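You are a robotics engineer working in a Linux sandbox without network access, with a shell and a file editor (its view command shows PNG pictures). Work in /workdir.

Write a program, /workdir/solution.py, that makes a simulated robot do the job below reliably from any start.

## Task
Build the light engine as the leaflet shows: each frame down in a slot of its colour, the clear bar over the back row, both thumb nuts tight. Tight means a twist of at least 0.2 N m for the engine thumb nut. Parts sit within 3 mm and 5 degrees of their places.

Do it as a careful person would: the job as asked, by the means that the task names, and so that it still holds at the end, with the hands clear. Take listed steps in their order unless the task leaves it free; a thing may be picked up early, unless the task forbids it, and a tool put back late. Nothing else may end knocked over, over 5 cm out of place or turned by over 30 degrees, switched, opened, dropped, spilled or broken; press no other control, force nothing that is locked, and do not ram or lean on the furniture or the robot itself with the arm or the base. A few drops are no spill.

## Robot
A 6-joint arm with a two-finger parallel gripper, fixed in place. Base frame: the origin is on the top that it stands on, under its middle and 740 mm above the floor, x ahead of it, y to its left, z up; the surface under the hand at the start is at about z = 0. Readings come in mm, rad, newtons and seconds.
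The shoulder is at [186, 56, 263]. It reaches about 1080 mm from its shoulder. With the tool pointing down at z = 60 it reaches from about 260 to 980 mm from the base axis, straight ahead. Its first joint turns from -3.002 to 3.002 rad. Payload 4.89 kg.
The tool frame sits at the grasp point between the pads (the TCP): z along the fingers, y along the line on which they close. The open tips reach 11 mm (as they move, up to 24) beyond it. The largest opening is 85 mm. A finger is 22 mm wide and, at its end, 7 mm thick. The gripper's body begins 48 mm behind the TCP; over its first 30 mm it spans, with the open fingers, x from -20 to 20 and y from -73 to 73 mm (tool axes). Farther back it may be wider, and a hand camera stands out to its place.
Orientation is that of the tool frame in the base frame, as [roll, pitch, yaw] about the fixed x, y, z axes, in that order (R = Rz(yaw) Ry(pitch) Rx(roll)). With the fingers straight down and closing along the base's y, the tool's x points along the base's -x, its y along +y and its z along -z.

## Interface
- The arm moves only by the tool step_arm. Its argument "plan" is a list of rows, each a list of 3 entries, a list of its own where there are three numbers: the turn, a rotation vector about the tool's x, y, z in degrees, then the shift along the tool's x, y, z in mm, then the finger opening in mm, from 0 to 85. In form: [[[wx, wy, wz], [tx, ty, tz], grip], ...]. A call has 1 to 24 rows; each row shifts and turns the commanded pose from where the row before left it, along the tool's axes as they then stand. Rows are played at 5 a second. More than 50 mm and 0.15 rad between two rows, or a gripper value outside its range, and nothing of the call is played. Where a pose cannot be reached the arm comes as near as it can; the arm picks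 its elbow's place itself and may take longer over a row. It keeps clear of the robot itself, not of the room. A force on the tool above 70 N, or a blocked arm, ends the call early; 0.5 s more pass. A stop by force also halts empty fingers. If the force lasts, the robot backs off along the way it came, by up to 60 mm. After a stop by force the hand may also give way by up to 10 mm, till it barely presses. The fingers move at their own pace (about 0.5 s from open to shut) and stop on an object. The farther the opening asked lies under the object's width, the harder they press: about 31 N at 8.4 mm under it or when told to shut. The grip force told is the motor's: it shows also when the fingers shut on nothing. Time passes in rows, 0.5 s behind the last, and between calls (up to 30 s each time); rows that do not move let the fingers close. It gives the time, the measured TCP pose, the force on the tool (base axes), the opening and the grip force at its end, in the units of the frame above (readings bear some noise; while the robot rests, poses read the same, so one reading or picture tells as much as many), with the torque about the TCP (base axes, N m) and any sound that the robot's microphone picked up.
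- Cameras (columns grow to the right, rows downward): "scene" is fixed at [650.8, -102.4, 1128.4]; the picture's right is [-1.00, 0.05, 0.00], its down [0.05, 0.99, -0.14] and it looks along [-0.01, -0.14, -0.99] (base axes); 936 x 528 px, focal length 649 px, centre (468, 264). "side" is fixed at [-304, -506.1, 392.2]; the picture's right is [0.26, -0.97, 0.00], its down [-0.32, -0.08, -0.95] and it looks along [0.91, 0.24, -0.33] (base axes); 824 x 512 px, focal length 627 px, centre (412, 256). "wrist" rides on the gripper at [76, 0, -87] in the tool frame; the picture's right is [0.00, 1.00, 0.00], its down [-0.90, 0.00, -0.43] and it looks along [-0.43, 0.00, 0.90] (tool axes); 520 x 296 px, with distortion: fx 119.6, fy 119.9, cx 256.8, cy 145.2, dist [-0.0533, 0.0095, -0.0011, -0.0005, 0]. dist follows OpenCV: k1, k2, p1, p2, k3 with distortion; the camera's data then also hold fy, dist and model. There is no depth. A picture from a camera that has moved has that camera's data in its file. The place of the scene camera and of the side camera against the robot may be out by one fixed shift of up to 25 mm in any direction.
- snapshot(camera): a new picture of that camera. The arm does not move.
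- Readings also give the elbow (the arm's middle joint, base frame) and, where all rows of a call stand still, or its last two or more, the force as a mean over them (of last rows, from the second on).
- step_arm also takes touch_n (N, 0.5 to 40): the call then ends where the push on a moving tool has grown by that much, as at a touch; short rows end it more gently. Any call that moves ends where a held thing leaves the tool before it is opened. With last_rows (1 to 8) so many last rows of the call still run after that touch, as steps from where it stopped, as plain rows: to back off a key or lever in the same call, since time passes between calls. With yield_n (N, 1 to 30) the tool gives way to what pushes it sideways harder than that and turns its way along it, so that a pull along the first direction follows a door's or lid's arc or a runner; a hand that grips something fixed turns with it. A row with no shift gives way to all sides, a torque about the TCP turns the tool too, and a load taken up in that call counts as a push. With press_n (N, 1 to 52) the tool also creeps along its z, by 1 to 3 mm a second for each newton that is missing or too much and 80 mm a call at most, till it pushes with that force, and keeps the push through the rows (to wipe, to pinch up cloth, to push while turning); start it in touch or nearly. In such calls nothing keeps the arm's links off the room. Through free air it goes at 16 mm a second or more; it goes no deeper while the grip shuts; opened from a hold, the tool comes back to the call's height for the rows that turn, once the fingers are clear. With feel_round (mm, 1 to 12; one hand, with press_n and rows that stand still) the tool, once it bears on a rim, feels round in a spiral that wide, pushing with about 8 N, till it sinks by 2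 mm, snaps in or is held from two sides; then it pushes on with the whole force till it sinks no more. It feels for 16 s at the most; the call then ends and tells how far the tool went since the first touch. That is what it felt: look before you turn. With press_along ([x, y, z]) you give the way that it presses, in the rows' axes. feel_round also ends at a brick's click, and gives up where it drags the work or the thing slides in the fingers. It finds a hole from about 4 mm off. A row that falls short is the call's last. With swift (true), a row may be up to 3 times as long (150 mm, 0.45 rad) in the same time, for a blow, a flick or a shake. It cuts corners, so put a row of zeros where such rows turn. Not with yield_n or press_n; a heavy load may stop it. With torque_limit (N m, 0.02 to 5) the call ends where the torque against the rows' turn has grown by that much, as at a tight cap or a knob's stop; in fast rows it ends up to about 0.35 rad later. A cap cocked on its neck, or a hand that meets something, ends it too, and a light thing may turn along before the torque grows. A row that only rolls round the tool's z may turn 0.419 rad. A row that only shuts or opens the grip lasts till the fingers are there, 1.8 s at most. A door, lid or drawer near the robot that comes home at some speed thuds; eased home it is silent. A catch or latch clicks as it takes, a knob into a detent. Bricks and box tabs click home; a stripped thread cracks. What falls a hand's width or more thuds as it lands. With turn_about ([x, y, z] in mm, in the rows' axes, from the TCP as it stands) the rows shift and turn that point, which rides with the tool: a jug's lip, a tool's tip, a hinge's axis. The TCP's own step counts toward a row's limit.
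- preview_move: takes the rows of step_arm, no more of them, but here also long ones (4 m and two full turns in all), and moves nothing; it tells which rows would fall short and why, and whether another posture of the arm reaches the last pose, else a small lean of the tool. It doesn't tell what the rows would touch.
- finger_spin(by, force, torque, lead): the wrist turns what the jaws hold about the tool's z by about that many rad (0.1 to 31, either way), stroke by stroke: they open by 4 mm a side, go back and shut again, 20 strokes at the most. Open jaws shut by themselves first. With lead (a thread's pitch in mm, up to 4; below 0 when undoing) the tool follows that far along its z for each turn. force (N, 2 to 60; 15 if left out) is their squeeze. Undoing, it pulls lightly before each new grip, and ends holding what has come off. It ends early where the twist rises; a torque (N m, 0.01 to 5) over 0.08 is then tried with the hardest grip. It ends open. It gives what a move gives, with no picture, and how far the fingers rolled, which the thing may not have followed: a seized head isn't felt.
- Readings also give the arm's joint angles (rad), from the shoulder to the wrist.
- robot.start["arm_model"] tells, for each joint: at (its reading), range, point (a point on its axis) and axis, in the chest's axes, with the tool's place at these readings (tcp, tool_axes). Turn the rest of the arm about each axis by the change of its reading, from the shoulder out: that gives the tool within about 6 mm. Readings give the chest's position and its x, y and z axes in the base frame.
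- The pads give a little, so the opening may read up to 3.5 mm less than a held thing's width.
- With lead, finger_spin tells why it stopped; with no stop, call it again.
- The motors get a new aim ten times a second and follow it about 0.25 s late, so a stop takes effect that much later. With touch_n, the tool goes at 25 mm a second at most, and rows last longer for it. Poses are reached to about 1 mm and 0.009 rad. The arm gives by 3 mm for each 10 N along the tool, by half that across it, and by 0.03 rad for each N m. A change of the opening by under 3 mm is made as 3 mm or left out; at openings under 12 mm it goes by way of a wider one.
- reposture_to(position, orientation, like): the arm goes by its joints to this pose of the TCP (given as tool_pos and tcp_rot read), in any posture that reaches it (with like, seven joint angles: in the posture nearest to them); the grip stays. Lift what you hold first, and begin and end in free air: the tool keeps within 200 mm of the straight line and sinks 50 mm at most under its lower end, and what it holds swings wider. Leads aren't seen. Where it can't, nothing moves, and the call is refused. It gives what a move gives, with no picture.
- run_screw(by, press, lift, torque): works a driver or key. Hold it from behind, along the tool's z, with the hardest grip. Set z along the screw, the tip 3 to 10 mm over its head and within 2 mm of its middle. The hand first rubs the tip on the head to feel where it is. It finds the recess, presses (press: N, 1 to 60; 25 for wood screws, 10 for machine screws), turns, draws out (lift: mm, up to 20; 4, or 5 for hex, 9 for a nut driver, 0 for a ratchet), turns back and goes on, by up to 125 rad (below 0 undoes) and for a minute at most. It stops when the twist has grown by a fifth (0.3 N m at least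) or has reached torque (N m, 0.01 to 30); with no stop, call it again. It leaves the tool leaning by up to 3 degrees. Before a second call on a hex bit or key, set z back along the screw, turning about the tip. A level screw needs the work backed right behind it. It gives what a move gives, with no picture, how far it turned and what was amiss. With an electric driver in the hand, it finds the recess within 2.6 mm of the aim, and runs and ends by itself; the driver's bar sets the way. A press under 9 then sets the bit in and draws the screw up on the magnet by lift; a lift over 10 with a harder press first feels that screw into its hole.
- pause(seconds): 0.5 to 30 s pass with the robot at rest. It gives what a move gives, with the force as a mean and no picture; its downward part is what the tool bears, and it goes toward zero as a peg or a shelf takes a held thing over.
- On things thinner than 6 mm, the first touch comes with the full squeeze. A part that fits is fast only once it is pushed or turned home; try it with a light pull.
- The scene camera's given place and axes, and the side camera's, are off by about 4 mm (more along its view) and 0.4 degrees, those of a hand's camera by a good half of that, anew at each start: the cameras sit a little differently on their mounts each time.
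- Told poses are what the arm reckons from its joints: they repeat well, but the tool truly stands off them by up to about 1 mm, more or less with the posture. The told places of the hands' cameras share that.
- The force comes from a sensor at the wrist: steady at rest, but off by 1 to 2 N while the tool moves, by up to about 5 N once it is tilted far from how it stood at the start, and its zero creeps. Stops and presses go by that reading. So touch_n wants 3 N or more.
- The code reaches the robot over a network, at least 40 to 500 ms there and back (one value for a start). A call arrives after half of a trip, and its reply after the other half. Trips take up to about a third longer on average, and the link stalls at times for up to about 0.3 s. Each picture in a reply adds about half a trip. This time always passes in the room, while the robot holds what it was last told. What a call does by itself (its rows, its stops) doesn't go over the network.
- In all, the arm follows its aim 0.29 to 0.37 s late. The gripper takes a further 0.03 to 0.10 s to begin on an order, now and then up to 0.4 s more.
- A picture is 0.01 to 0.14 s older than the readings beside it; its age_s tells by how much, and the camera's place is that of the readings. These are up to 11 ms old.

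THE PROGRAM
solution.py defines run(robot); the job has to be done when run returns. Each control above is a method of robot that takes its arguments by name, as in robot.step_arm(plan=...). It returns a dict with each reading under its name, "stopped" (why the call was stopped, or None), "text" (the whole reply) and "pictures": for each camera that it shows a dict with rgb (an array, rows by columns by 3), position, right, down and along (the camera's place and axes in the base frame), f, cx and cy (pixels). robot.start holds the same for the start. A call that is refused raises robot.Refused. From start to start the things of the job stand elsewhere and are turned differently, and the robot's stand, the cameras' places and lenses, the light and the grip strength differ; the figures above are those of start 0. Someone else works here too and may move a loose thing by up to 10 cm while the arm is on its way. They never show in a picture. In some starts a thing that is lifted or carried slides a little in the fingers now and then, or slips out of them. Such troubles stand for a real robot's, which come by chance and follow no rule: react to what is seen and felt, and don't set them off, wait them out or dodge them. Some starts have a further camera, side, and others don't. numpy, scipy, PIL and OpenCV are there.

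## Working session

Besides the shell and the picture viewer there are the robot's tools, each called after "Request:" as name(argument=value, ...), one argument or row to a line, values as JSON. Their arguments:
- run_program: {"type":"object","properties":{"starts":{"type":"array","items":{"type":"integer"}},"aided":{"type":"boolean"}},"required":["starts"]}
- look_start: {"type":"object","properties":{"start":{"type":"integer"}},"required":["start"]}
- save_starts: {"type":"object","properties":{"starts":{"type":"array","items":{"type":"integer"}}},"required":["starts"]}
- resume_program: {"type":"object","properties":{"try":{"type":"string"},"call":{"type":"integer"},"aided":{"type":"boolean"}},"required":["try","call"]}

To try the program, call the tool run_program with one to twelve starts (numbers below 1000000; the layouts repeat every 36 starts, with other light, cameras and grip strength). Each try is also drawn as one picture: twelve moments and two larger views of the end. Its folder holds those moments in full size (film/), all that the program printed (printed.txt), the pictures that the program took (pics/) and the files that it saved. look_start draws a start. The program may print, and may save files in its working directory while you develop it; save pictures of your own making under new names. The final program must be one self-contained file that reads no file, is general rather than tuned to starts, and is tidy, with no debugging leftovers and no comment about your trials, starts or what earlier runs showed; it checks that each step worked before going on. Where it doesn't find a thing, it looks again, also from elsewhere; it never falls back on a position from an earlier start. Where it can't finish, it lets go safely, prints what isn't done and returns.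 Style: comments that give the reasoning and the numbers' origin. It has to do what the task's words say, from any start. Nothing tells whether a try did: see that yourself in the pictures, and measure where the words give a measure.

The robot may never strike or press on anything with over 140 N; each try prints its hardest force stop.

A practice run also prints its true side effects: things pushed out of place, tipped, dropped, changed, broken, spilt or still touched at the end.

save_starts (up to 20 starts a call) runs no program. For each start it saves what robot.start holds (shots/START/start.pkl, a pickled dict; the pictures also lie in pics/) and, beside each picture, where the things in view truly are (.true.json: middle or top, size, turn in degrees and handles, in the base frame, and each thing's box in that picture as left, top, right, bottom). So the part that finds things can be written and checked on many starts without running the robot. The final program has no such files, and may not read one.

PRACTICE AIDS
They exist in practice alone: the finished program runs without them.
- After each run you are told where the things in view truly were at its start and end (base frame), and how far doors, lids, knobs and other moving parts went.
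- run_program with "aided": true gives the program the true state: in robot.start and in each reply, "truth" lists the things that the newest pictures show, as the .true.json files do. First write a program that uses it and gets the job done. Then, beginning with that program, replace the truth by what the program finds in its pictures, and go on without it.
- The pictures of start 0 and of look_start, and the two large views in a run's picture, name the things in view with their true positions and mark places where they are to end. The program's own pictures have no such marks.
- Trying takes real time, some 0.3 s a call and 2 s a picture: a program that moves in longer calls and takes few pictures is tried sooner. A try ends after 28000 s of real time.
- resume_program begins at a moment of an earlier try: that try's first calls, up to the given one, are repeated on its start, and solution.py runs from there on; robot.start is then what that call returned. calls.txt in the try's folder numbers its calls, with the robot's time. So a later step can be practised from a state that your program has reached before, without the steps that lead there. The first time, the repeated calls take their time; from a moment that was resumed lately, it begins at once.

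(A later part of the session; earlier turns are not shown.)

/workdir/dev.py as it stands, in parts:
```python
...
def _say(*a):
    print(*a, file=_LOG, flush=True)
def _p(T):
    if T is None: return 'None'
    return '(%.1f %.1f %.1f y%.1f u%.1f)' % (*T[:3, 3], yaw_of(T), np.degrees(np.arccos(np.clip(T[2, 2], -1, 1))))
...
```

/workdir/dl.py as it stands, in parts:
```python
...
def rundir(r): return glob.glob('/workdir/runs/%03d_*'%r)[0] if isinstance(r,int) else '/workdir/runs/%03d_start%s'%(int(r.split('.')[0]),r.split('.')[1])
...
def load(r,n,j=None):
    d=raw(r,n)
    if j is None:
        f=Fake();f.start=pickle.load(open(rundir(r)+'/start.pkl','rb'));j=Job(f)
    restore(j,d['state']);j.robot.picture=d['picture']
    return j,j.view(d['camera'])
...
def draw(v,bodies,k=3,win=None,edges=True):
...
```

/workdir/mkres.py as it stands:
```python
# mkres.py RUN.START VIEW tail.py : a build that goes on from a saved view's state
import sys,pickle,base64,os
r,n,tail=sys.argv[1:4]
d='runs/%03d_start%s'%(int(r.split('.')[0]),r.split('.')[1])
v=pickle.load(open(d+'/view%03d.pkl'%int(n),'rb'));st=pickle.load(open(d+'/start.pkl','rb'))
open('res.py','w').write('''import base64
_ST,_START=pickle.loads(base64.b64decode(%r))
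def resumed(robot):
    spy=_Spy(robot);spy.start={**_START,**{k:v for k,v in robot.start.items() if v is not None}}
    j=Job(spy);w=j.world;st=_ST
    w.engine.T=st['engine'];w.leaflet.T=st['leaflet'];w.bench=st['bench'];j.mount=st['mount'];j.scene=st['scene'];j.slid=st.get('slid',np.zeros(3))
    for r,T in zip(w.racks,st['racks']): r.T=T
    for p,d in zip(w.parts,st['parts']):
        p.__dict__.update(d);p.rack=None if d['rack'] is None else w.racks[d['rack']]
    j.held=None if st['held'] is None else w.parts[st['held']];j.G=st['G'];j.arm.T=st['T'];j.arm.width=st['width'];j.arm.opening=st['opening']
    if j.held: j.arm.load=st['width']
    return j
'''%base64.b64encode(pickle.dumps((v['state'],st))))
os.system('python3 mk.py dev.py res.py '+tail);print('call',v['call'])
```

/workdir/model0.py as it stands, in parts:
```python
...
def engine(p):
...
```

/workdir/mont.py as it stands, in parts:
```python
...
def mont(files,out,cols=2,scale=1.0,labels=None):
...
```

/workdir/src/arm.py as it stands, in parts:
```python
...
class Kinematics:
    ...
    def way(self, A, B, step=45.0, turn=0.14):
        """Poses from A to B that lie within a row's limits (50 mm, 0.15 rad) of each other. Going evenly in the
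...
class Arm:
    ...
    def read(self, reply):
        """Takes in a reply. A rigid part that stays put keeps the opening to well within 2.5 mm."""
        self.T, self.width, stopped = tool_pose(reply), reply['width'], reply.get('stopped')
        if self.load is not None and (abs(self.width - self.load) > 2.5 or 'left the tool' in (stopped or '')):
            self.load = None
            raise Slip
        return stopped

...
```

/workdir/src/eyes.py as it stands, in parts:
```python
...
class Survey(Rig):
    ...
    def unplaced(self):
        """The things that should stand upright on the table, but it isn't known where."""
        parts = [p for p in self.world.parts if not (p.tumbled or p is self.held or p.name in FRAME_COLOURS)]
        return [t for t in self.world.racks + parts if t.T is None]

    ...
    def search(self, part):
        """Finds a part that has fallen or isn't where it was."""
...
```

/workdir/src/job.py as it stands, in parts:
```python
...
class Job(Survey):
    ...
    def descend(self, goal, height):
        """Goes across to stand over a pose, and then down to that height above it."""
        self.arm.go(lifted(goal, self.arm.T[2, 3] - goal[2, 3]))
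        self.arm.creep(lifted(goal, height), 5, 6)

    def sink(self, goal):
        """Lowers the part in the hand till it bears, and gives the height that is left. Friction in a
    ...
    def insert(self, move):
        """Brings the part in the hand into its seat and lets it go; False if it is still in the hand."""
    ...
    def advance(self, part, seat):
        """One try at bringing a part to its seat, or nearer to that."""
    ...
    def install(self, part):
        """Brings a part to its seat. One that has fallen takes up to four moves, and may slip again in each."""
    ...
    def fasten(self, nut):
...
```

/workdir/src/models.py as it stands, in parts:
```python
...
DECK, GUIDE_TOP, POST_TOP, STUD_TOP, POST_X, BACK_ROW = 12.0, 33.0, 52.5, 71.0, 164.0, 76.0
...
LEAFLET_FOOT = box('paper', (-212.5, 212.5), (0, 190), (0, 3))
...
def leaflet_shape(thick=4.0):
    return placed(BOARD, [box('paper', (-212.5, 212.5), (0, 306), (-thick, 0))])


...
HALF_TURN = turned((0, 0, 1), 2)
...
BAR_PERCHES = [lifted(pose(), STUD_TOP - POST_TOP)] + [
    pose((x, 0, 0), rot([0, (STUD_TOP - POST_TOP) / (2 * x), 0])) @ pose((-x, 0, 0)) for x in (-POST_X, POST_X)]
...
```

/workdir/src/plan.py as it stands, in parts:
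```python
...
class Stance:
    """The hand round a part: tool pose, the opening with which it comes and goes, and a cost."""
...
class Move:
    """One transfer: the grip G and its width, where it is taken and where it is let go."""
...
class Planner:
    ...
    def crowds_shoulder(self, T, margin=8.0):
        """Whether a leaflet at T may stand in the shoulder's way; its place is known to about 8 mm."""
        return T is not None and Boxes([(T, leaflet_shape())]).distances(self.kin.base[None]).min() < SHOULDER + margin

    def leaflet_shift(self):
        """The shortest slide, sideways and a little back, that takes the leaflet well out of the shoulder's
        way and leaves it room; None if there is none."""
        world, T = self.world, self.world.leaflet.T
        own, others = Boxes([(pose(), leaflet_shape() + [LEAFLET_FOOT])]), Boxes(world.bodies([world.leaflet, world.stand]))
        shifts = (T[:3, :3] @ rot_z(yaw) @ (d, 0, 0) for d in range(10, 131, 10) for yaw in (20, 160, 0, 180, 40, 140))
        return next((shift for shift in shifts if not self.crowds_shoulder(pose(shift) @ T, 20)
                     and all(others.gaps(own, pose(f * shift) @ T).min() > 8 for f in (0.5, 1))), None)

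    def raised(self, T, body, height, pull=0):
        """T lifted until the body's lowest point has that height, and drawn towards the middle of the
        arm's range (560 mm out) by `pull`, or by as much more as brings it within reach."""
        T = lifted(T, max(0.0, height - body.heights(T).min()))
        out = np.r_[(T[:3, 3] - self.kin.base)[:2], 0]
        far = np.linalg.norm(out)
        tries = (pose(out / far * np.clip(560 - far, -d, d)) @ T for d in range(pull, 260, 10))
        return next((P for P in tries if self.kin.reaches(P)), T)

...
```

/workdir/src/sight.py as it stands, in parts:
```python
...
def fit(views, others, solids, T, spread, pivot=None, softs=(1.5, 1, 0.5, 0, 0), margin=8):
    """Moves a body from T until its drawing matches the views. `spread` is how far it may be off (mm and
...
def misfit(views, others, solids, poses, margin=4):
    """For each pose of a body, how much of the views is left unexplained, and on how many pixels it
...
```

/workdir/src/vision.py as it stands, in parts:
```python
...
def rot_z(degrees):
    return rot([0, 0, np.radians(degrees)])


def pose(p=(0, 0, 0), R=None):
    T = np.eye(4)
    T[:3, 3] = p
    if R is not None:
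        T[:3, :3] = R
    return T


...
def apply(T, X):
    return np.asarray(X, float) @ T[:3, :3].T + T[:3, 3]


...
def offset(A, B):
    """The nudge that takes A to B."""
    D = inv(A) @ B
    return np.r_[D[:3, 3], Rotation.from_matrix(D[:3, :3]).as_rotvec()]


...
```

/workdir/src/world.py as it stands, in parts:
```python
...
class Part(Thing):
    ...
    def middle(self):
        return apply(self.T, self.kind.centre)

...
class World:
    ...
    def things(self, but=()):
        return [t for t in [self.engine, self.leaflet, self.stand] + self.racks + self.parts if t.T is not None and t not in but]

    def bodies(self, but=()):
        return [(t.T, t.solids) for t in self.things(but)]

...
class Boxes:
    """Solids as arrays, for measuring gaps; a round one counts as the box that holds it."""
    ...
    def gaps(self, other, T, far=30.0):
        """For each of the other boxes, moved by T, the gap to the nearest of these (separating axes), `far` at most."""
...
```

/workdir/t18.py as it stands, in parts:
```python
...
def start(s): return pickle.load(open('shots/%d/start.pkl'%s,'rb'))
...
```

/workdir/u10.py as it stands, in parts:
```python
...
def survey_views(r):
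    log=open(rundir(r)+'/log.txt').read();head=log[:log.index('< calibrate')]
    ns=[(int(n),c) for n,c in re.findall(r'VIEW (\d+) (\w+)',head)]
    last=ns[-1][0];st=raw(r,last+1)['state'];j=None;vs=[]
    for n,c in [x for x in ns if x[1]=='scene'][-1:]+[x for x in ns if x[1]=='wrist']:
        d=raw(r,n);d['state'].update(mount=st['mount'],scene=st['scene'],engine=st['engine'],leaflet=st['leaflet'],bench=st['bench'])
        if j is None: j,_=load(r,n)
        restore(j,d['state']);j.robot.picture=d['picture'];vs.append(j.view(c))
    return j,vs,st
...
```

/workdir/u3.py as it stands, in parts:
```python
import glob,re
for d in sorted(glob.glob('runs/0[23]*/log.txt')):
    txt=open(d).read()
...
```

View /workdir/runs/037_start18/film.png

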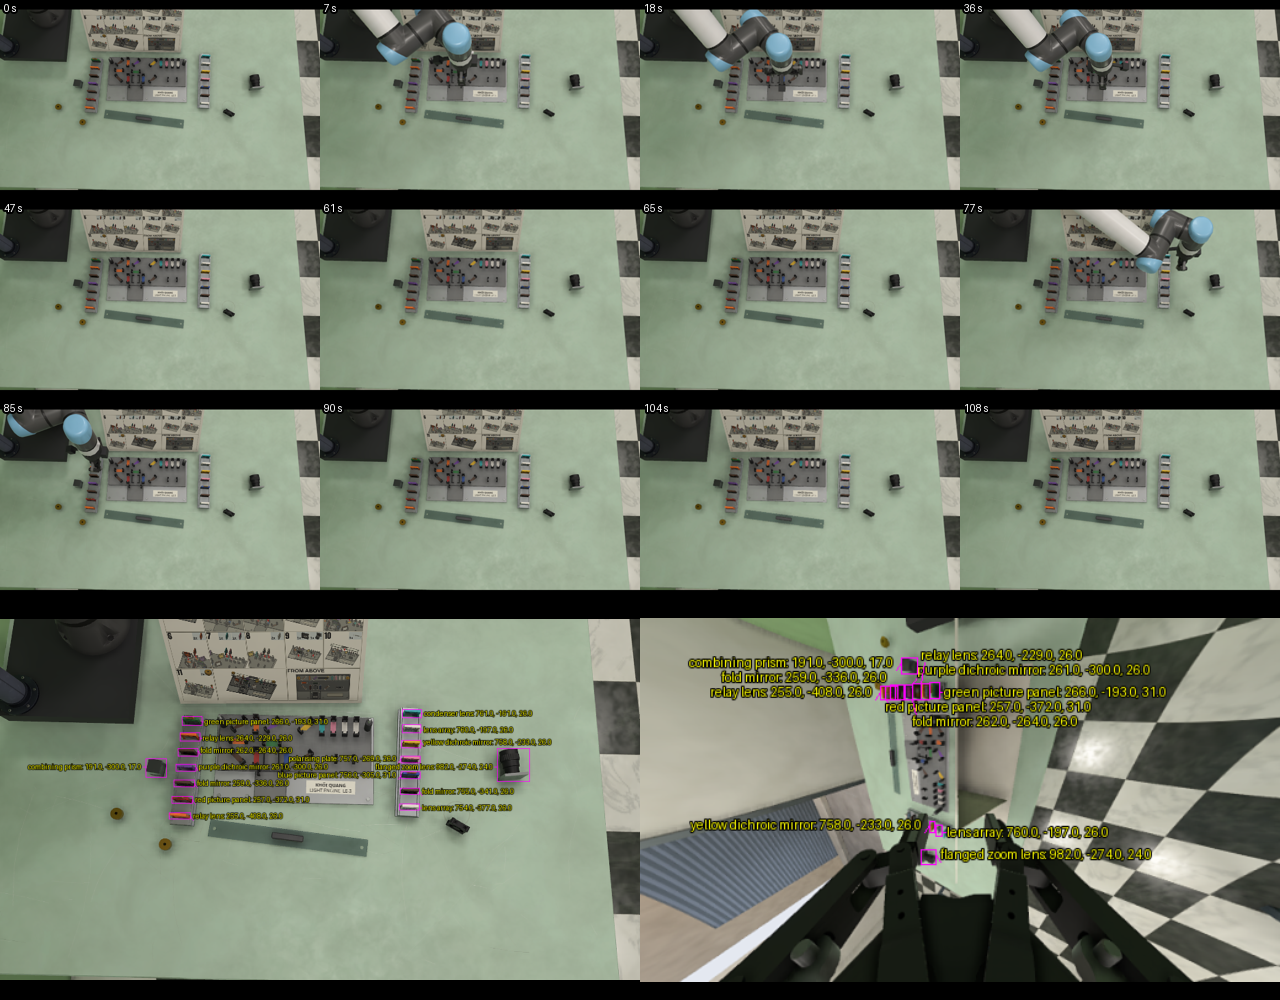

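```bash
cd /workdir && cat > e2.py <<'E'
s=open('src/plan.py').read()
a=s.index('    def leaflet_shift');b=s.index('    def raised')
s=s[:a]+'''    def leaflet_shift(self):
        """A slide, sideways and a little back, that takes the leaflet well out of the shoulder's way. It is
        short, and leaves the hand some room round the other things. None if there is none."""
        world, T, found = self.world, self.world.leaflet.T, []
        own, others = Boxes([(pose(), leaflet_shape() + [LEAFLET_FOOT])]), Boxes(world.bodies([world.leaflet, world.stand]))
        for d, yaw in itertools.product(range(10, 131, 10), (0, 20, 40, 140, 160, 180)):
            shift = T[:3, :3] @ rot_z(yaw) @ (d, 0, 0)
            half_way, end = (others.gaps(own, pose(f * shift) @ T, 40).min() for f in (0.5, 1))
            if min(half_way, end) > 8 and not self.crowds_shoulder(pose(shift) @ T, 20):
                found.append((d - 2 * end, shift))
        return min(found, key=lambda f: f[0], default=(0, None))[1]

'''+s[b:]
open('src/plan.py','w').write(s)
E
python3 e2.py; export OMP_NUM_THREADS=1 OPENBLAS_NUM_THREADS=1; cat > u15.py <<'E'
from dl import *
import re
for s in (18,32,34,1,16):
    r='37.%d'%s;log=open(rundir(r)+'/log.txt').read();n=int(re.search(r'VIEW (\d+)',log[log.index('> slide_leaflet'):]).group(1))
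    j,v=load(r,n);t=time.time();sh=j.planner.leaflet_shift();w=j.world
    own, others = Boxes([(pose(), leaflet_shape() + [LEAFLET_FOOT])]), Boxes(w.bodies([w.leaflet, w.stand]))
    print(s,sh,others.gaps(own,pose(sh)@w.leaflet.T,60).min(),[t.name for t in j.unplaced()],time.time()-t)
E
python3 u15.py
cat > tb2.py <<'E'
def run(robot):
    j=resumed(robot);arm=j.arm;bar=j.held;seat=j.world.engine.T@bar.seat
    above=arm.T.copy();target=min((seat@S for S in HALF_TURN),key=lambda T:np.linalg.norm(offset(T@j.G,above)[3:]))
    st=Stance(target@j.G,28,0);move=Move(j.G,14,st,st);move.above=above
    enter=j.enter;bad=[(0,1.3,.45),(0,1.3,-.45),(0,-1.3,.45)]
    def sloppy(goal,entry):
        if not bad or not first: return enter(goal,entry)
        first.pop();x,y,yaw=bad.pop(0)
        g=pose(goal[:3,3]+(x,y,0),rot_z(yaw)@goal[:3,:3]);j.descend(g,entry+5);_say('SLOPPY',j.sink(g));return True
    j.enter=sloppy
    first=[1];j.insert(move);_say('STATE',bar.fitted,_p(bar.T))
    for k in range(2):
        first=[1]
        if not bar.fitted:
            j.advance(bar,seat);_say('STATE',bar.fitted,_p(bar.T))
    first=[]
    j.install(bar);_say('STATE',bar.fitted,_p(bar.T))
    j.fasten(j.world.parts[-2]);j.fasten(j.world.parts[-1])
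E
python3 mkres.py 34.43 100 tb2.py
```

```text
18 [83.19 34.34 -0.  ] 54.69294524646145 [] 0.04898405075073242
32 [45.85 38.71 -0.  ] 49.67880437933822 [] 0.044324636459350586
34 [37.89 32.62 -0.  ] 42.23412132656846 [] 0.04788374900817871
1 [30.   -0.16 -0.  ] 46.43064031791395 [] 0.040212392807006836
16 [19.95  1.4  -0.  ] 49.2715996494986 [] 0.04023885726928711
call 680
```

Request:
resume_program(
  try="034_start43",
  call=680,
)

```text
start 43: the program ran to its end; ended at 1406 s after 82 calls; force stops 0; side effects: none; picture: runs/038_start43/film.png
truly, at the start (base frame, mm): relay lens middle [855.0, -212.0, 26.0], turned -170.0 degrees; red picture panel middle [861.0, -247.0, 31.0], turned -170.0 degrees; fold mirror middle [867.0, -283.0, 26.0], turned -170.0 degrees; purple dichroic mirror middle [873.0, -318.0, 26.0], turned -170.0 degrees; fold mirror middle [879.0, -354.0, 26.0], turned -170.0 degrees; relay lens middle [885.0, -389.0, 26.0], turned -170.0 degrees; green picture panel middle [891.0, -425.0, 31.0], turned -170.0 degrees; lens array middle [286.0, -216.0, 26.0], turned -165.0 degrees; fold mirror middle [296.0, -250.0, 26.0], turned -165.0 degrees; blue picture panel middle [305.0, -285.0, 31.0], turned -165.0 degrees; polarising plate middle [315.0, -320.0, 26.0], turned -165.0 degrees; yellow dichroic mirror middle [324.0, -355.0, 26.0], turned -165.0 degrees; lens array middle [334.0, -389.0, 26.0], turned -165.0 degrees; condenser lens middle [343.0, -424.0, 26.0], turned -165.0 degrees; combining prism middle [864.0, -137.0, 17.0], turned -145.0 degrees; flanged zoom lens middle [159.0, -400.0, 24.0], turned -107.0 degrees
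truly, at the end (base frame, mm): relay lens middle [690.0, -457.0, 32.0], turned 90.0 degrees; red picture panel middle [686.0, -380.0, 37.0], turned 89.0 degrees; fold mirror middle [576.0, -380.0, 32.0], turned -135.0 degrees; purple dichroic mirror middle [652.0, -456.0, 32.0], turned -135.0 degrees; fold mirror middle [728.0, -380.0, 32.0], turned 135.0 degrees; relay lens middle [728.0, -418.0, 32.0], turned 180.0 degrees; green picture panel middle [652.0, -414.0, 37.0], turned 180.0 degrees; lens array middle [462.0, -457.0, 32.0], turned -90.0 degrees; fold mirror middle [728.0, -457.0, 32.0], turned -135.0 degrees; blue picture panel middle [618.0, -381.0, 37.0], turned -90.0 degrees; polarising plate middle [514.0, -457.0, 32.0], turned -90.0 degrees; yellow dichroic mirror middle [576.0, -456.0, 32.0], turned -135.0 degrees; lens array middle [488.0, -456.0, 32.0], turned -89.0 degrees; condenser lens middle [540.0, -457.0, 32.0], turned -90.0 degrees; combining prism middle [652.0, -380.0, 29.0], turned -180.0 degrees; flanged zoom lens middle [652.0, -316.0, 36.0], turned -180.0 degrees
```

```bash
cd /workdir && grep -v VIEW runs/038_start43/log.txt | cut -c1-170 | head -150
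```

```text
> insert Move(w14 (598.7 -456.6 82.5 y-180.0 u179.9) o28 -> (598.7 -456.6 82.5 y-180.0 u179.9) o28 engine)
  > aim Move(w14 (598.7 -456.6 82.5 y-180.0 u179.9) o28 -> (598.7 -456.6 82.5 y-180.0 u179.9) o28 engine) True True
  < aim (599.3 -457.5 84.6 y-179.7 u179.2) [3.1s]
  = aim-nominal [ 0.6 -1.   2.1] [-0.   0.7  0.3]
  #3 step  rows1 t971 (599.1 -456.4 111.6 y-179.2 u179.3) F [-0.1  0.5 -0.7] w14.0    
  #4 step to6 rows1 t972 (598.8 -456.3 107.8 y-179.2 u179.2) F [-0.1  0.2 -0.2] w14.0    
  > sink (599.3 -456.2 84.6 y-179.2 u179.2)
    #5 step to8 rows20 t974 (598.9 -456.5 99.2 y-179.3 u179.8) F [-0.9  0.2  0.7] w14.0 STOP  9: TOUCH by as much as was asked; the c   
    #6 step to8 rows14 t976 (599.1 -456.6 99.3 y-179.3 u179.8) F [-0.2  0.3  0.7] w14.0 STOP  4: TOUCH by as much as was asked; the c   
  < sink 14.73 [0.0s]
SLOPPY 14.729094836838044
  #7 step  rows1 t977 (599.2 -456.7 99.3 y-179.3 u179.4) F [-0.1  0.1  0.1] w28.1    
  #8 step  rows4 t978 (599.6 -455.4 144.3 y-179.3 u179.4) F [0.3 0.  0. ] w28.1    
  > stands_fitted <bar (598.8 -456.6 52.5 y-180.0 u0.0)> [View]
  < stands_fitted True [0.6s]
< insert True [3.7s]
STATE True (598.8 -456.6 52.5 y-180.0 u0.0)
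> install <bar (598.8 -456.6 52.5 y-180.0 u0.0)>
  > advance <bar (598.8 -456.6 52.5 y-180.0 u0.0)> (598.8 -456.6 52.5 y-180.0 u0.0)
  < advance None [0.0s]
< install None [0.0s]
STATE True (598.8 -456.6 52.5 y-180.0 u0.0)
> fasten <nut (561.0 -262.7 0.0 y-11.6 u0.0)>
  > install <nut (561.0 -262.7 0.0 y-11.6 u0.0)>
    > advance <nut (561.0 -262.7 0.0 y-11.6 u0.0)> (762.8 -456.5 63.0 y-180.0 u0.0)
      > choose <nut (561.0 -262.7 0.0 y-11.6 u0.0)> (762.8 -456.5 63.0 y-180.0 u0.0)
      < choose Move(w25 (561.0 -262.7 27.9 y-86.6 u180.0) o39 -> (762.8 -456.5 90.9 y-90.0 u180.0) o39 engine) [2.0s]
      > inspect <nut (561.0 -262.7 0.0 y-11.6 u0.0)> Move(w25 (561.0 -262.7 27.9 y-86.6 u180.0) o39 -> (762.8 -456.5 90.9 y-90.0 u180.0) o39 engine)
        #12 step  rows1 t982 (599.6 -455.4 144.0 y-179.3 u179.4) F [ 0.2 -0.1  0.1] w39.3    
        #14 step  rows12 t985 (560.5 -262.6 82.2 y-86.3 u179.8) F [-0.1 -0.5  0.4] w39.3    
        > refresh View [ 561.  -262.7   10. ]
        < refresh None [0.1s]
        = presence (561.1 -264.1 0.0 y-9.9 u0.0) 1.85
      < inspect True [0.2s]
      > choose <nut (561.1 -264.1 0.0 y-9.9 u0.0)> (762.8 -456.5 63.0 y-180.0 u0.0)
      < choose Move(w25 (560.9 -261.1 29.9 y-84.9 u180.0) o39 -> (762.8 -453.5 92.9 y-90.0 u180.0) o39 engine) [1.9s]
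      > pick <nut (561.1 -264.1 0.0 y-9.9 u0.0)> Move(w25 (560.9 -261.1 29.9 y-84.9 u180.0) o39 -> (762.8 -453.5 92.9 y-90.0 u180.0) o39 engine)
        #19 step  rows1 t988 (560.2 -261.9 83.1 y-85.4 u179.8) F [ 0.  -0.3  0.3] w39.3    
        #20 step  rows1 t989 (561.1 -260.9 74.3 y-84.9 u179.7) F [ 0.1 -0.1  0.6] w39.3    
        #21 step to5 rows12 t992 (561.6 -261.0 30.1 y-84.9 u179.7) F [0.  0.3 0.8] w39.3    
        #22 step  rows1 t994 (561.6 -261.0 29.9 y-84.9 u179.7) F [-0.2  0.3  0.7] w26.0    
        #23 step to15 rows10 t996 (561.2 -260.8 74.9 y-84.9 u179.7) F [-0.1  0.2 -0.6] w26.0    
      < pick True [0.0s]
      > insert Move(w25 (560.9 -261.1 29.9 y-84.9 u180.0) o39 -> (762.8 -453.5 92.9 y-90.0 u180.0) o39 engine)
        #25 step  rows2 t997 (561.9 -261.1 104.7 y-84.9 u179.6) F [ 0.3  0.  -0.9] w26.0    
        #26 step  rows10 t1000 (762.4 -452.3 111.8 y-89.7 u179.8) F [0.  0.6 0.1] w26.0    
        #27 step  rows1 t1001 (762.8 -454.1 111.1 y-90.2 u179.8) F [-0.1  0.   0.1] w26.0    
        > aim Move(w25 (560.9 -261.1 29.9 y-84.9 u180.0) o39 -> (762.8 -453.5 92.9 y-90.0 u180.0) o39 engine) False True
        < aim (763.3 -454.1 92.2 y-90.1 u179.9) [0.5s]
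        = aim-nominal [ 0.5 -0.6 -0.7] [ 0.  -0.  -0.1]
        > enter (763.3 -454.1 92.2 y-90.1 u179.9) 8.00
          #29 step  rows1 t1002 (763.9 -454.5 111.0 y-90.2 u179.8) F [ 0.   0.3 -0.1] w26.0    
          #30 step to6 rows2 t1004 (762.6 -454.1 105.2 y-90.2 u179.8) F [0.6 0.3 0. ] w26.0    
          > sink (763.3 -454.1 92.2 y-90.1 u179.9)
            #31 step to8 rows13 t1005 (763.3 -453.9 103.8 y-90.2 u179.9) F [0.2 0.3 0.7] w26.0 STOP  5: TOUCH by as much as was asked; the c   
            #32 step to8 rows12 t1006 (763.3 -453.8 103.8 y-90.2 u180.0) F [-0.1  0.3  1.3] w26.0 STOP  4: TOUCH by as much as was asked; the c   
          < sink 11.61 [0.0s]
          #33 step fe3,pr9 rows2 t1024 (763.3 -455.0 91.2 y-92.4 u179.5) F [0.7 0.1 1.2] w24.7 STOP  2: it sank and bears again, or is held    time: 1023.9 tool_pos: [763
          > sink (763.3 -455.0 92.2 y-92.4 u179.5)
            #34 step to8 rows4 t1025 (763.3 -455.0 91.2 y-92.4 u179.5) F [0.7 0.  0.9] w24.7 STOP  4: TOUCH by as much as was asked; the c   
          < sink -0.99 [0.0s]
        < enter True [0.0s]
        #35 step  rows1 t1026 (763.3 -455.0 91.1 y-91.9 u179.5) F [0.  0.2 0.3] w39.5    
        #36 step  rows4 t1028 (763.3 -455.0 135.6 y-91.9 u179.5) F [-0.1  0.   0. ] w39.5    
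        > stands_fitted <nut (762.8 -456.5 63.0 y-15.0 u0.0)> [View]
        < stands_fitted True [0.1s]
      < insert True [0.8s]
    < advance None [5.0s]
  < install None [5.0s]
  > tighten <nut (762.8 -456.5 63.0 y-15.0 u0.0)>
    #38 step  rows1 t1029 (763.2 -454.9 135.6 y-91.9 u179.5) F [-0.4  0.2 -0.3] w39.5    
    #40 step  rows15 t1033 (762.8 -456.1 127.3 y150.1 u179.8) F [0.2 0.1 0.3] w39.5    
    #41 step to5 rows11 t1036 (762.6 -456.2 94.1 y150.3 u179.7) F [0.  0.1 0.6] w39.5    
    #42 fing by12.5,fo15,le1.0,to0.3 rows0 t1086 (763.4 -457.7 93.1 y153.5 u179.3) F [0.5 0.1 0.1] w38.7  12.497  
    #43 fing by12.5,fo15,le1.0,to0.3 rows0 t1137 (763.0 -457.7 91.0 y157.4 u178.6) F [ 0.1 -0.3 -0.1] w38.7  12.497  
    #44 fing by12.5,fo15,le1.0,to0.3 rows0 t1189 (762.9 -457.6 89.4 y161.2 u178.7) F [ 0.2 -0.2 -0.1] w38.7  12.497  
    #45 fing by12.5,fo15,le1.0,to0.3 rows0 t1203 (763.4 -457.6 89.4 y157.4 u179.2) F [-0.2 -0.1 -0.2] w39.3 STOP the twist at the wrist rose to the torqu 0.925  
    #46 step  rows4 t1205 (763.4 -457.9 134.6 y157.3 u179.2) F [-0.1 -0.3 -0.2] w39.3    
    > stands_fitted <nut (762.8 -456.5 55.5 y-15.0 u0.0)> [View]
    < stands_fitted True [0.0s]
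  < tighten True [0.3s]
< fasten None [5.2s]
> fasten <nut (792.5 -329.6 0.0 y-22.1 u0.0)>
  > install <nut (792.5 -329.6 0.0 y-22.1 u0.0)>
    > advance <nut (792.5 -329.6 0.0 y-22.1 u0.0)> (434.8 -456.6 63.0 y-180.0 u0.0)
      > choose <nut (792.5 -329.6 0.0 y-22.1 u0.0)> (434.8 -456.6 63.0 y-180.0 u0.0)
      < choose Move(w25 (792.5 -329.6 33.9 y-172.1 u180.0) o39 -> (434.8 -456.6 96.9 y165.0 u180.0) o39 engine) [3.0s]
      > inspect <nut (792.5 -329.6 0.0 y-22.1 u0.0)> Move(w25 (792.5 -329.6 33.9 y-172.1 u180.0) o39 -> (434.8 -456.6 96.9 y165.0 u180.0) o39 engine)
        #50 step  rows1 t1209 (763.3 -457.8 134.2 y157.3 u179.2) F [ 0.  -0.6 -0.3] w39.3    
        #52 step  rows4 t1210 (793.2 -329.4 82.9 y-172.3 u179.9) F [-0.1 -0.1  0.3] w39.3    
        > refresh View [ 792.5 -329.6   10. ]
        < refresh None [0.1s]
        = presence (791.2 -329.3 0.0 y-29.2 u0.0) 2.45
      < inspect True [0.2s]
      > choose <nut (791.2 -329.3 0.0 y-29.2 u0.0)> (434.8 -456.6 63.0 y-180.0 u0.0)
      < choose Move(w25 (794.2 -329.3 29.9 y-179.2 u180.0) o39 -> (437.4 -458.1 92.9 y150.0 u180.0) o39 engine) [2.2s]
      > pick <nut (791.2 -329.3 0.0 y-29.2 u0.0)> Move(w25 (794.2 -329.3 29.9 y-179.2 u180.0) o39 -> (437.4 -458.1 92.9 y150.0 u180.0) o39 engine)
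        #57 step  rows1 t1214 (794.7 -329.4 83.1 y-179.1 u179.9) F [-0.2 -0.8  0.3] w39.3    
        #58 step  rows1 t1215 (793.4 -329.5 74.4 y-179.0 u179.9) F [0.2 0.1 0.4] w39.3    
        #59 step to5 rows12 t1218 (795.0 -329.3 29.8 y-179.0 u179.9) F [ 0.  -0.4  0.3] w39.3    
        #60 step  rows1 t1219 (795.0 -329.2 30.1 y-179.0 u179.6) F [-0.4 -0.6  0.7] w26.0    
        #61 step to15 rows9 t1221 (794.6 -329.2 74.9 y-179.0 u179.6) F [ 0.2  0.2 -0.8] w26.0    
      < pick True [0.0s]
      > insert Move(w25 (794.2 -329.3 29.9 y-179.2 u180.0) o39 -> (437.4 -458.1 92.9 y150.0 u180.0) o39 engine)
        #63 step  rows2 t1223 (795.1 -329.2 120.3 y-179.0 u179.6) F [ 0.2 -0.2 -0.6] w26.0    
        #64 step  rows15 t1226 (436.0 -457.2 119.6 y149.9 u179.9) F [ 0.3  0.2 -0.4] w26.0    
        #65 step  rows1 t1227 (438.1 -457.8 110.9 y149.8 u179.8) F [ 0.1  0.2 -0.2] w26.0    
        > aim Move(w25 (794.2 -329.3 29.9 y-179.2 u180.0) o39 -> (437.4 -458.1 92.9 y150.0 u180.0) o39 engine) False True
        < aim (438.8 -459.1 93.7 y150.0 u179.8) [0.5s]
        = aim-nominal [ 0.8 -0.6  0.6] [-0. -0.  0.]
        > enter (438.8 -459.1 93.7 y150.0 u179.8) 8.00
          #67 step  rows1 t1229 (438.4 -459.5 111.0 y150.2 u179.8) F [-0.1  0.  -0.3] w26.0    
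          #68 step to6 rows1 t1230 (439.1 -458.7 106.5 y150.2 u179.8) F [ 0.  -0.3 -0.4] w26.0    
          > sink (438.8 -459.1 93.7 y150.0 u179.8)
            #69 step to8 rows13 t1232 (438.3 -458.6 93.1 y150.2 u179.8) F [-0.1  0.2  0.9] w26.0 STOP  12: TOUCH by as much as was asked; the    
          < sink -0.59 [0.0s]
        < enter True [0.0s]
        #70 step  rows1 t1233 (439.0 -459.4 93.0 y150.2 u179.8) F [0.  0.  0.4] w38.7    
        #71 step  rows4 t1235 (438.9 -458.9 137.9 y150.2 u179.8) F [ 0.4  0.1 -0.2] w38.7    
        > stands_fitted <nut (434.8 -456.6 63.0 y-60.0 u0.0)> [View]
        < stands_fitted True [0.1s]
      < insert True [0.9s]
    < advance None [6.4s]
  < install None [6.4s]
  > tighten <nut (434.8 -456.6 63.0 y-60.0 u0.0)>
    #73 step  rows1 t1236 (439.0 -458.9 137.8 y150.2 u179.8) F [ 0.  -0.2 -0.2] w38.7    
    #75 step  rows4 t1238 (434.9 -456.4 125.5 y120.0 u179.8) F [ 0.3 -0.6  0.5] w38.7    
    #76 step to5 rows10 t1240 (435.3 -456.8 95.7 y120.1 u179.8) F [-0.1 -0.2  0.6] w38.7    
    #77 fing by12.5,fo15,le1.0,to0.3 rows0 t1291 (435.5 -456.8 93.9 y123.6 u178.9) F [ 0.1 -0.2  0.1] w38.0  12.497  
    #78 fing by12.5,fo15,le1.0,to0.3 rows0 t1341 (435.7 -456.6 92.3 y127.6 u178.4) F [ 0.   0.1 -0.2] w36.4  12.497  
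    #79 fing by12.5,fo15,le1.0,to0.3 rows0 t1392 (435.8 -456.3 89.5 y131.9 u178.0) F [ 0.2 -0.5  0.2] w36.4  12.497  
    #80 fing by12.5,fo15,le1.0,to0.3 rows0 t1404 (435.4 -456.3 89.4 y118.6 u178.2) F [ 0.1 -0.3  0. ] w36.4 STOP the twist at the wrist rose to the torqu 0.157  
    #81 step  rows4 t1406 (435.2 -456.4 134.4 y118.6 u178.2) F [ 0.4 -0.2 -0.2] w39.3    
    > stands_fitted <nut (434.8 -456.6 55.5 y-60.0 u0.0)> [View]
    < stands_fitted True [0.1s]
  < tighten True [0.2s]
< fasten None [6.5s]
```

```bash
cd /workdir && export OMP_NUM_THREADS=1 OPENBLAS_NUM_THREADS=1; grep VIEW runs/038_start43/log.txt | head -5; cat > u16.py <<'E'
from dl import *
ims=[];j=None
for n in (2,4,5,6):
    j,v=load('38.43',n,j);w=j.world;bar=w.parts[-3]
    ims.append(draw(v,[(bar.T,bar.solids)],2))
mont(ims,'v/a.png',2,1)
j,v=load('38.43',2,j);bar=j.world.parts[-3];o=j.world.bodies([bar])
print(misfit([v],o,bar.solids,[bar.T]+[bar.T@P for P in BAR_PERCHES]+[None]))
E
python3 u16.py
```

```text
    #2 VIEW 1 wrist
  #9 VIEW 2 wrist
        #15 VIEW 3 wrist
          #28 VIEW 4 wrist
        #37 VIEW 5 wristTraceback (most recent call last):
  File "/workdir/u16.py", line 4, in <module>
    j,v=load('38.43',n,j);w=j.world;bar=w.parts[-3]
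        ~~~~^^^^^^^^^^^^^
  File "/workdir/dl.py", line 20, in load
    f=Fake();f.start=pickle.load(open(rundir(r)+'/start.pkl','rb'));j=Job(f)
                                 ~~~~^^^^^^^^^^^^^^^^^^^^^^^^^^^^^
FileNotFoundError: [Errno 2] No such file or directory: '/workdir/runs/038_start43/start.pkl'
```

View /workdir/v/a.png

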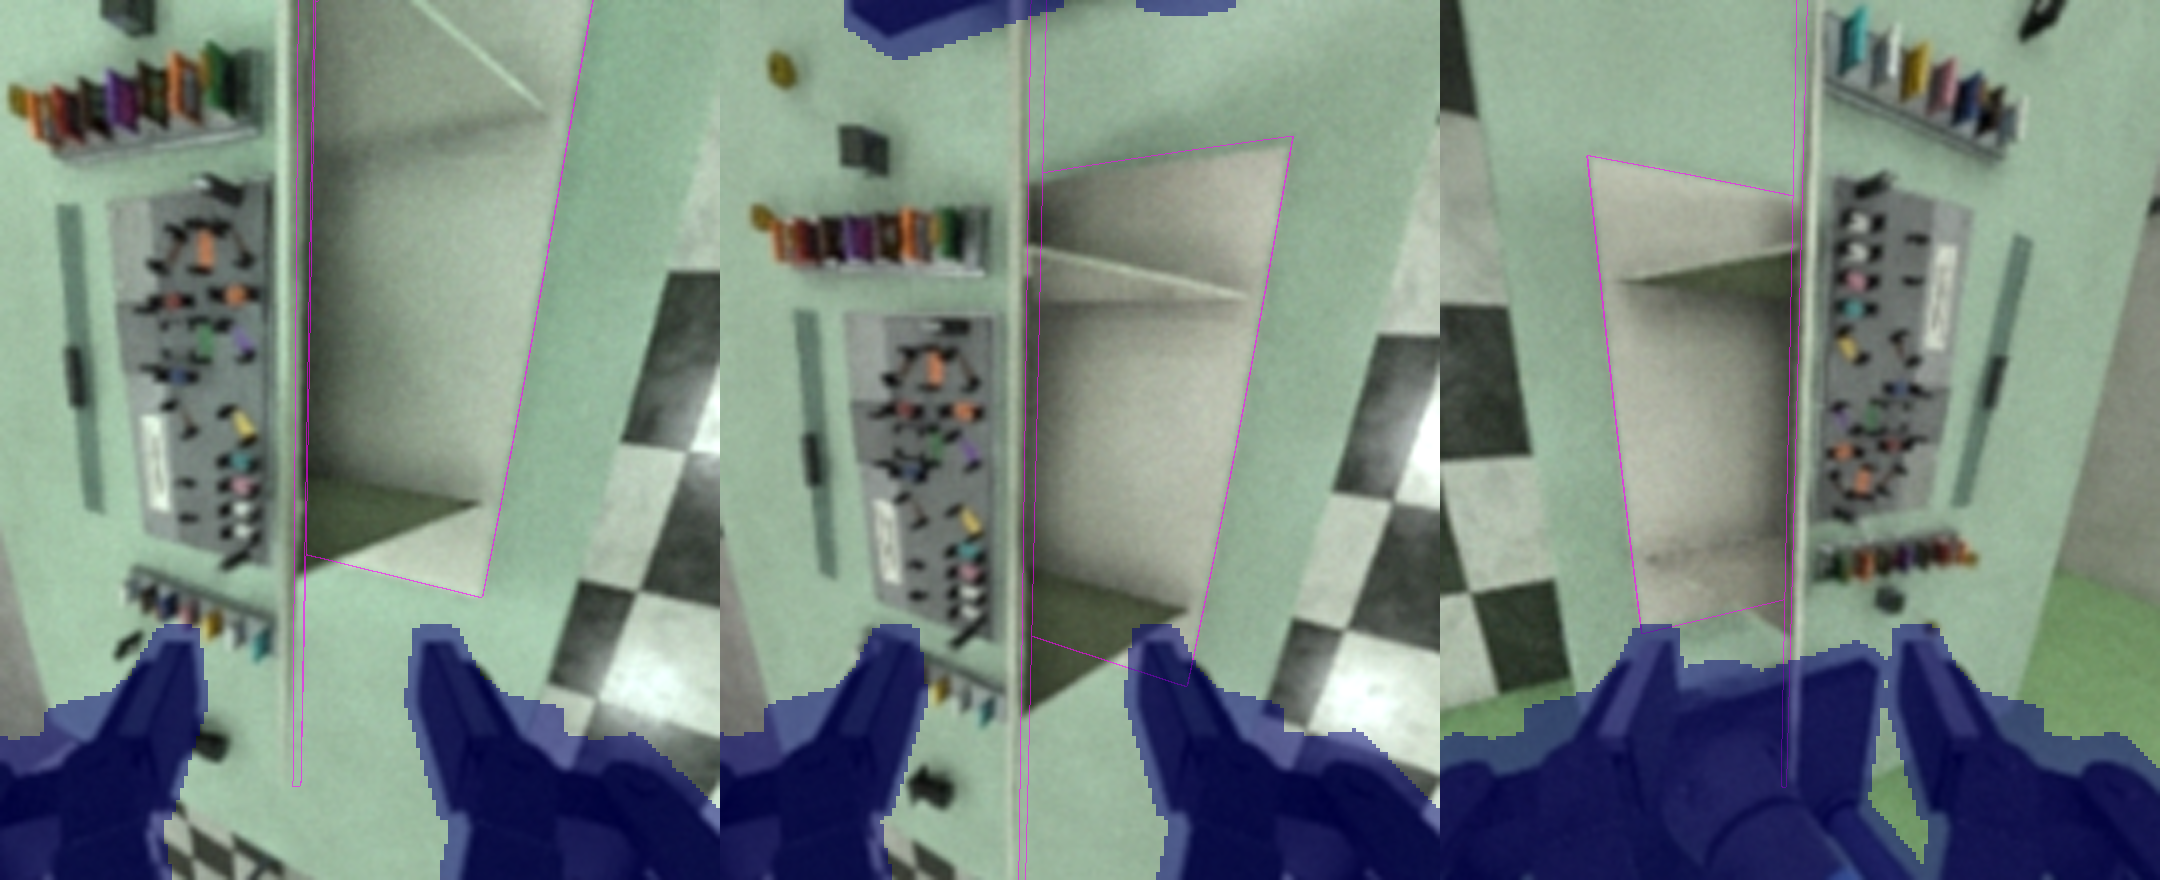

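```bash
cd /workdir && export OMP_NUM_THREADS=1 OPENBLAS_NUM_THREADS=1; cp runs/034_start43/start.pkl runs/038_start43/ && python3 u16.py
```

```text
[[4070.72 5620.12]
 [4459.8  6392.2 ]
 [4681.68 6037.84]
 [3745.82 5949.07]
 [6383.4     0.  ]]
```

View /workdir/v/a.png

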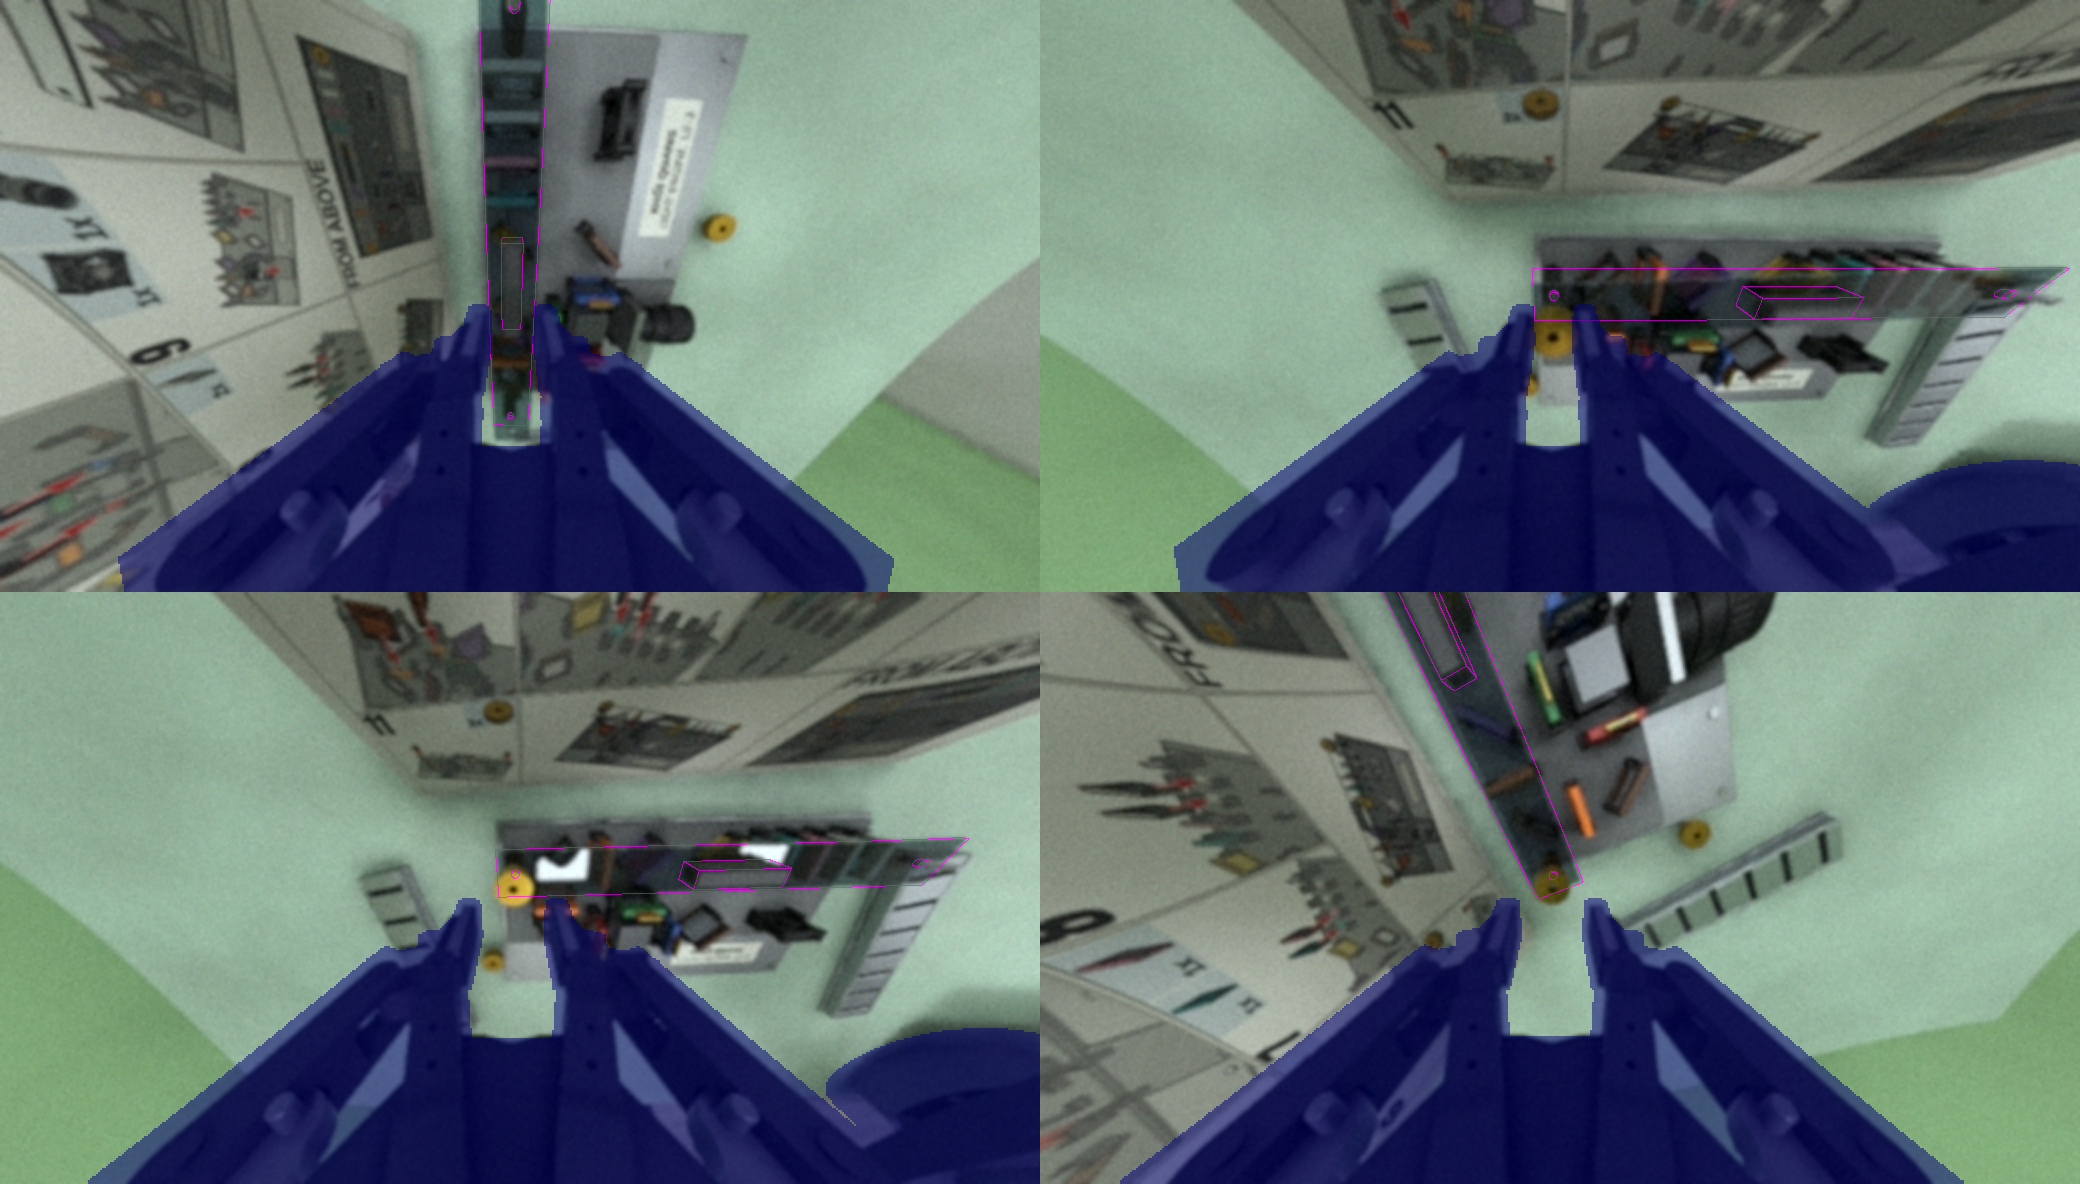

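```bash
cd /workdir && export OMP_NUM_THREADS=1 OPENBLAS_NUM_THREADS=1; cat > u17.py <<'E'
from dl import *
import re,os
from multiprocessing import Pool
cases=[]
for d in sorted(glob.glob('runs/0[23]*')):
    if not (os.path.exists(d+'/log.txt') and os.path.exists(d+'/start.pkl')): continue
    log=open(d+'/log.txt').read()
    for m in re.finditer(r'VIEW (\d+) wrist\n\s*> stands_fitted <bar.*\n\s*< stands_fitted (\w+)',log):
        cases.append((os.path.basename(d).lstrip('0').replace('_start','.'),int(m.group(1)),m.group(2)))
def f(c):
    try: j,v=load(c[0],c[1])
    except Exception as e: return c,str(e)
    bar=j.world.parts[-3];o=j.world.bodies([bar]);spread=(0.4, 0.4, 2, 1.5, 1.5, 0.5)
    tries=[fit([v],o,bar.solids,bar.T@P,spread,pose(bar.middle()),(1,.5,0))[0] for P in [pose()]+BAR_PERCHES]
    loss,px=misfit([v],o,bar.solids,tries+[None]).T;g=loss[-1]-loss[:-1]
    ends=[apply(T,[(-164,0,0),(164,0,0)])[:,2]-POST_TOP for T in tries]
    return c,'%.2f'%(g[0]/px[0]),g[1:]/g[0],ends[0].round(1),'best',ends[np.argmax(g)].round(1)
with Pool(os.cpu_count()) as p:
    for r in p.imap(f,cases): print(*r)
E
python3 u17.py
```

```text
('27.32', 65, 'True') 0.40 [0.45 0.7  0.63] [-0.8 -4.1] best [-0.8 -4.1]
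('27.33', 74, 'False') 0.52 [1.03 1.1  0.95] [0.8 6.5] best [ 0.9 17.5]
('27.37', 95, 'True') 0.46 [0.59 0.77 0.79] [ 1. -5.] best [ 1. -5.]
('28.13', 212, 'True') 0.33 [0.49 0.73 0.77] [-3.9  0. ] best [-3.9  0. ]
('28.22', 170, 'True') 0.30 [0.6  0.77 0.76] [-1.3 -1.6] best [-1.3 -1.6]
('28.8', 162, 'True') 0.41 [0.76 0.96 0.85] [-4.6  4.1] best [-4.6  4.1]
('29.23', 239, 'True') 0.29 [0.51 0.75 0.75] [-0.7 -1.8] best [-0.7 -1.8]
('29.24', 236, 'True') 0.47 [0.78 0.97 0.91] [-0.1  3.6] best [-0.1  3.6]
('29.26', 172, 'True') 0.29 [0.55 0.66 0.72] [-0.1 -3.3] best [-0.1 -3.3]
('29.27', 125, 'True') 0.46 [0.71 0.8  0.84] [-5.5  0.9] best [-5.5  0.9]
('31.28', 239, 'True') 0.37 [0.9  0.92 0.97] [ 3.  -3.9] best [ 3.  -3.9]
('31.29', 194, 'True') 0.36 [0.64 0.85 0.81] [-3.7 -2.1] best [-3.7 -2.1]
('31.30', 143, 'True') 0.42 [0.59 0.79 0.86] [-2.1 -1.2] best [-2.1 -1.2]
('31.31', 182, 'True') 0.47 [0.83 0.94 0.83] [-4.4  0.4] best [-4.4  0.4]
('34.104', 83, 'True') 0.50 [0.53 0.81 0.86] [-0.3 -2.1] best [-0.3 -2.1]
('34.43', 101, 'True') 0.45 [0.72 0.88 0.8 ] [ 1.3 -6.2] best [ 1.3 -6.2]
('34.70', 100, 'True') 0.53 [0.69 0.86 0.67] [-4.7  1.2] best [-4.7  1.2]
('38.43', 2, 'True') 0.50 [0.99 0.97 1.08] [ 6.4 -3.4] best [17.5 -2.6]
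```

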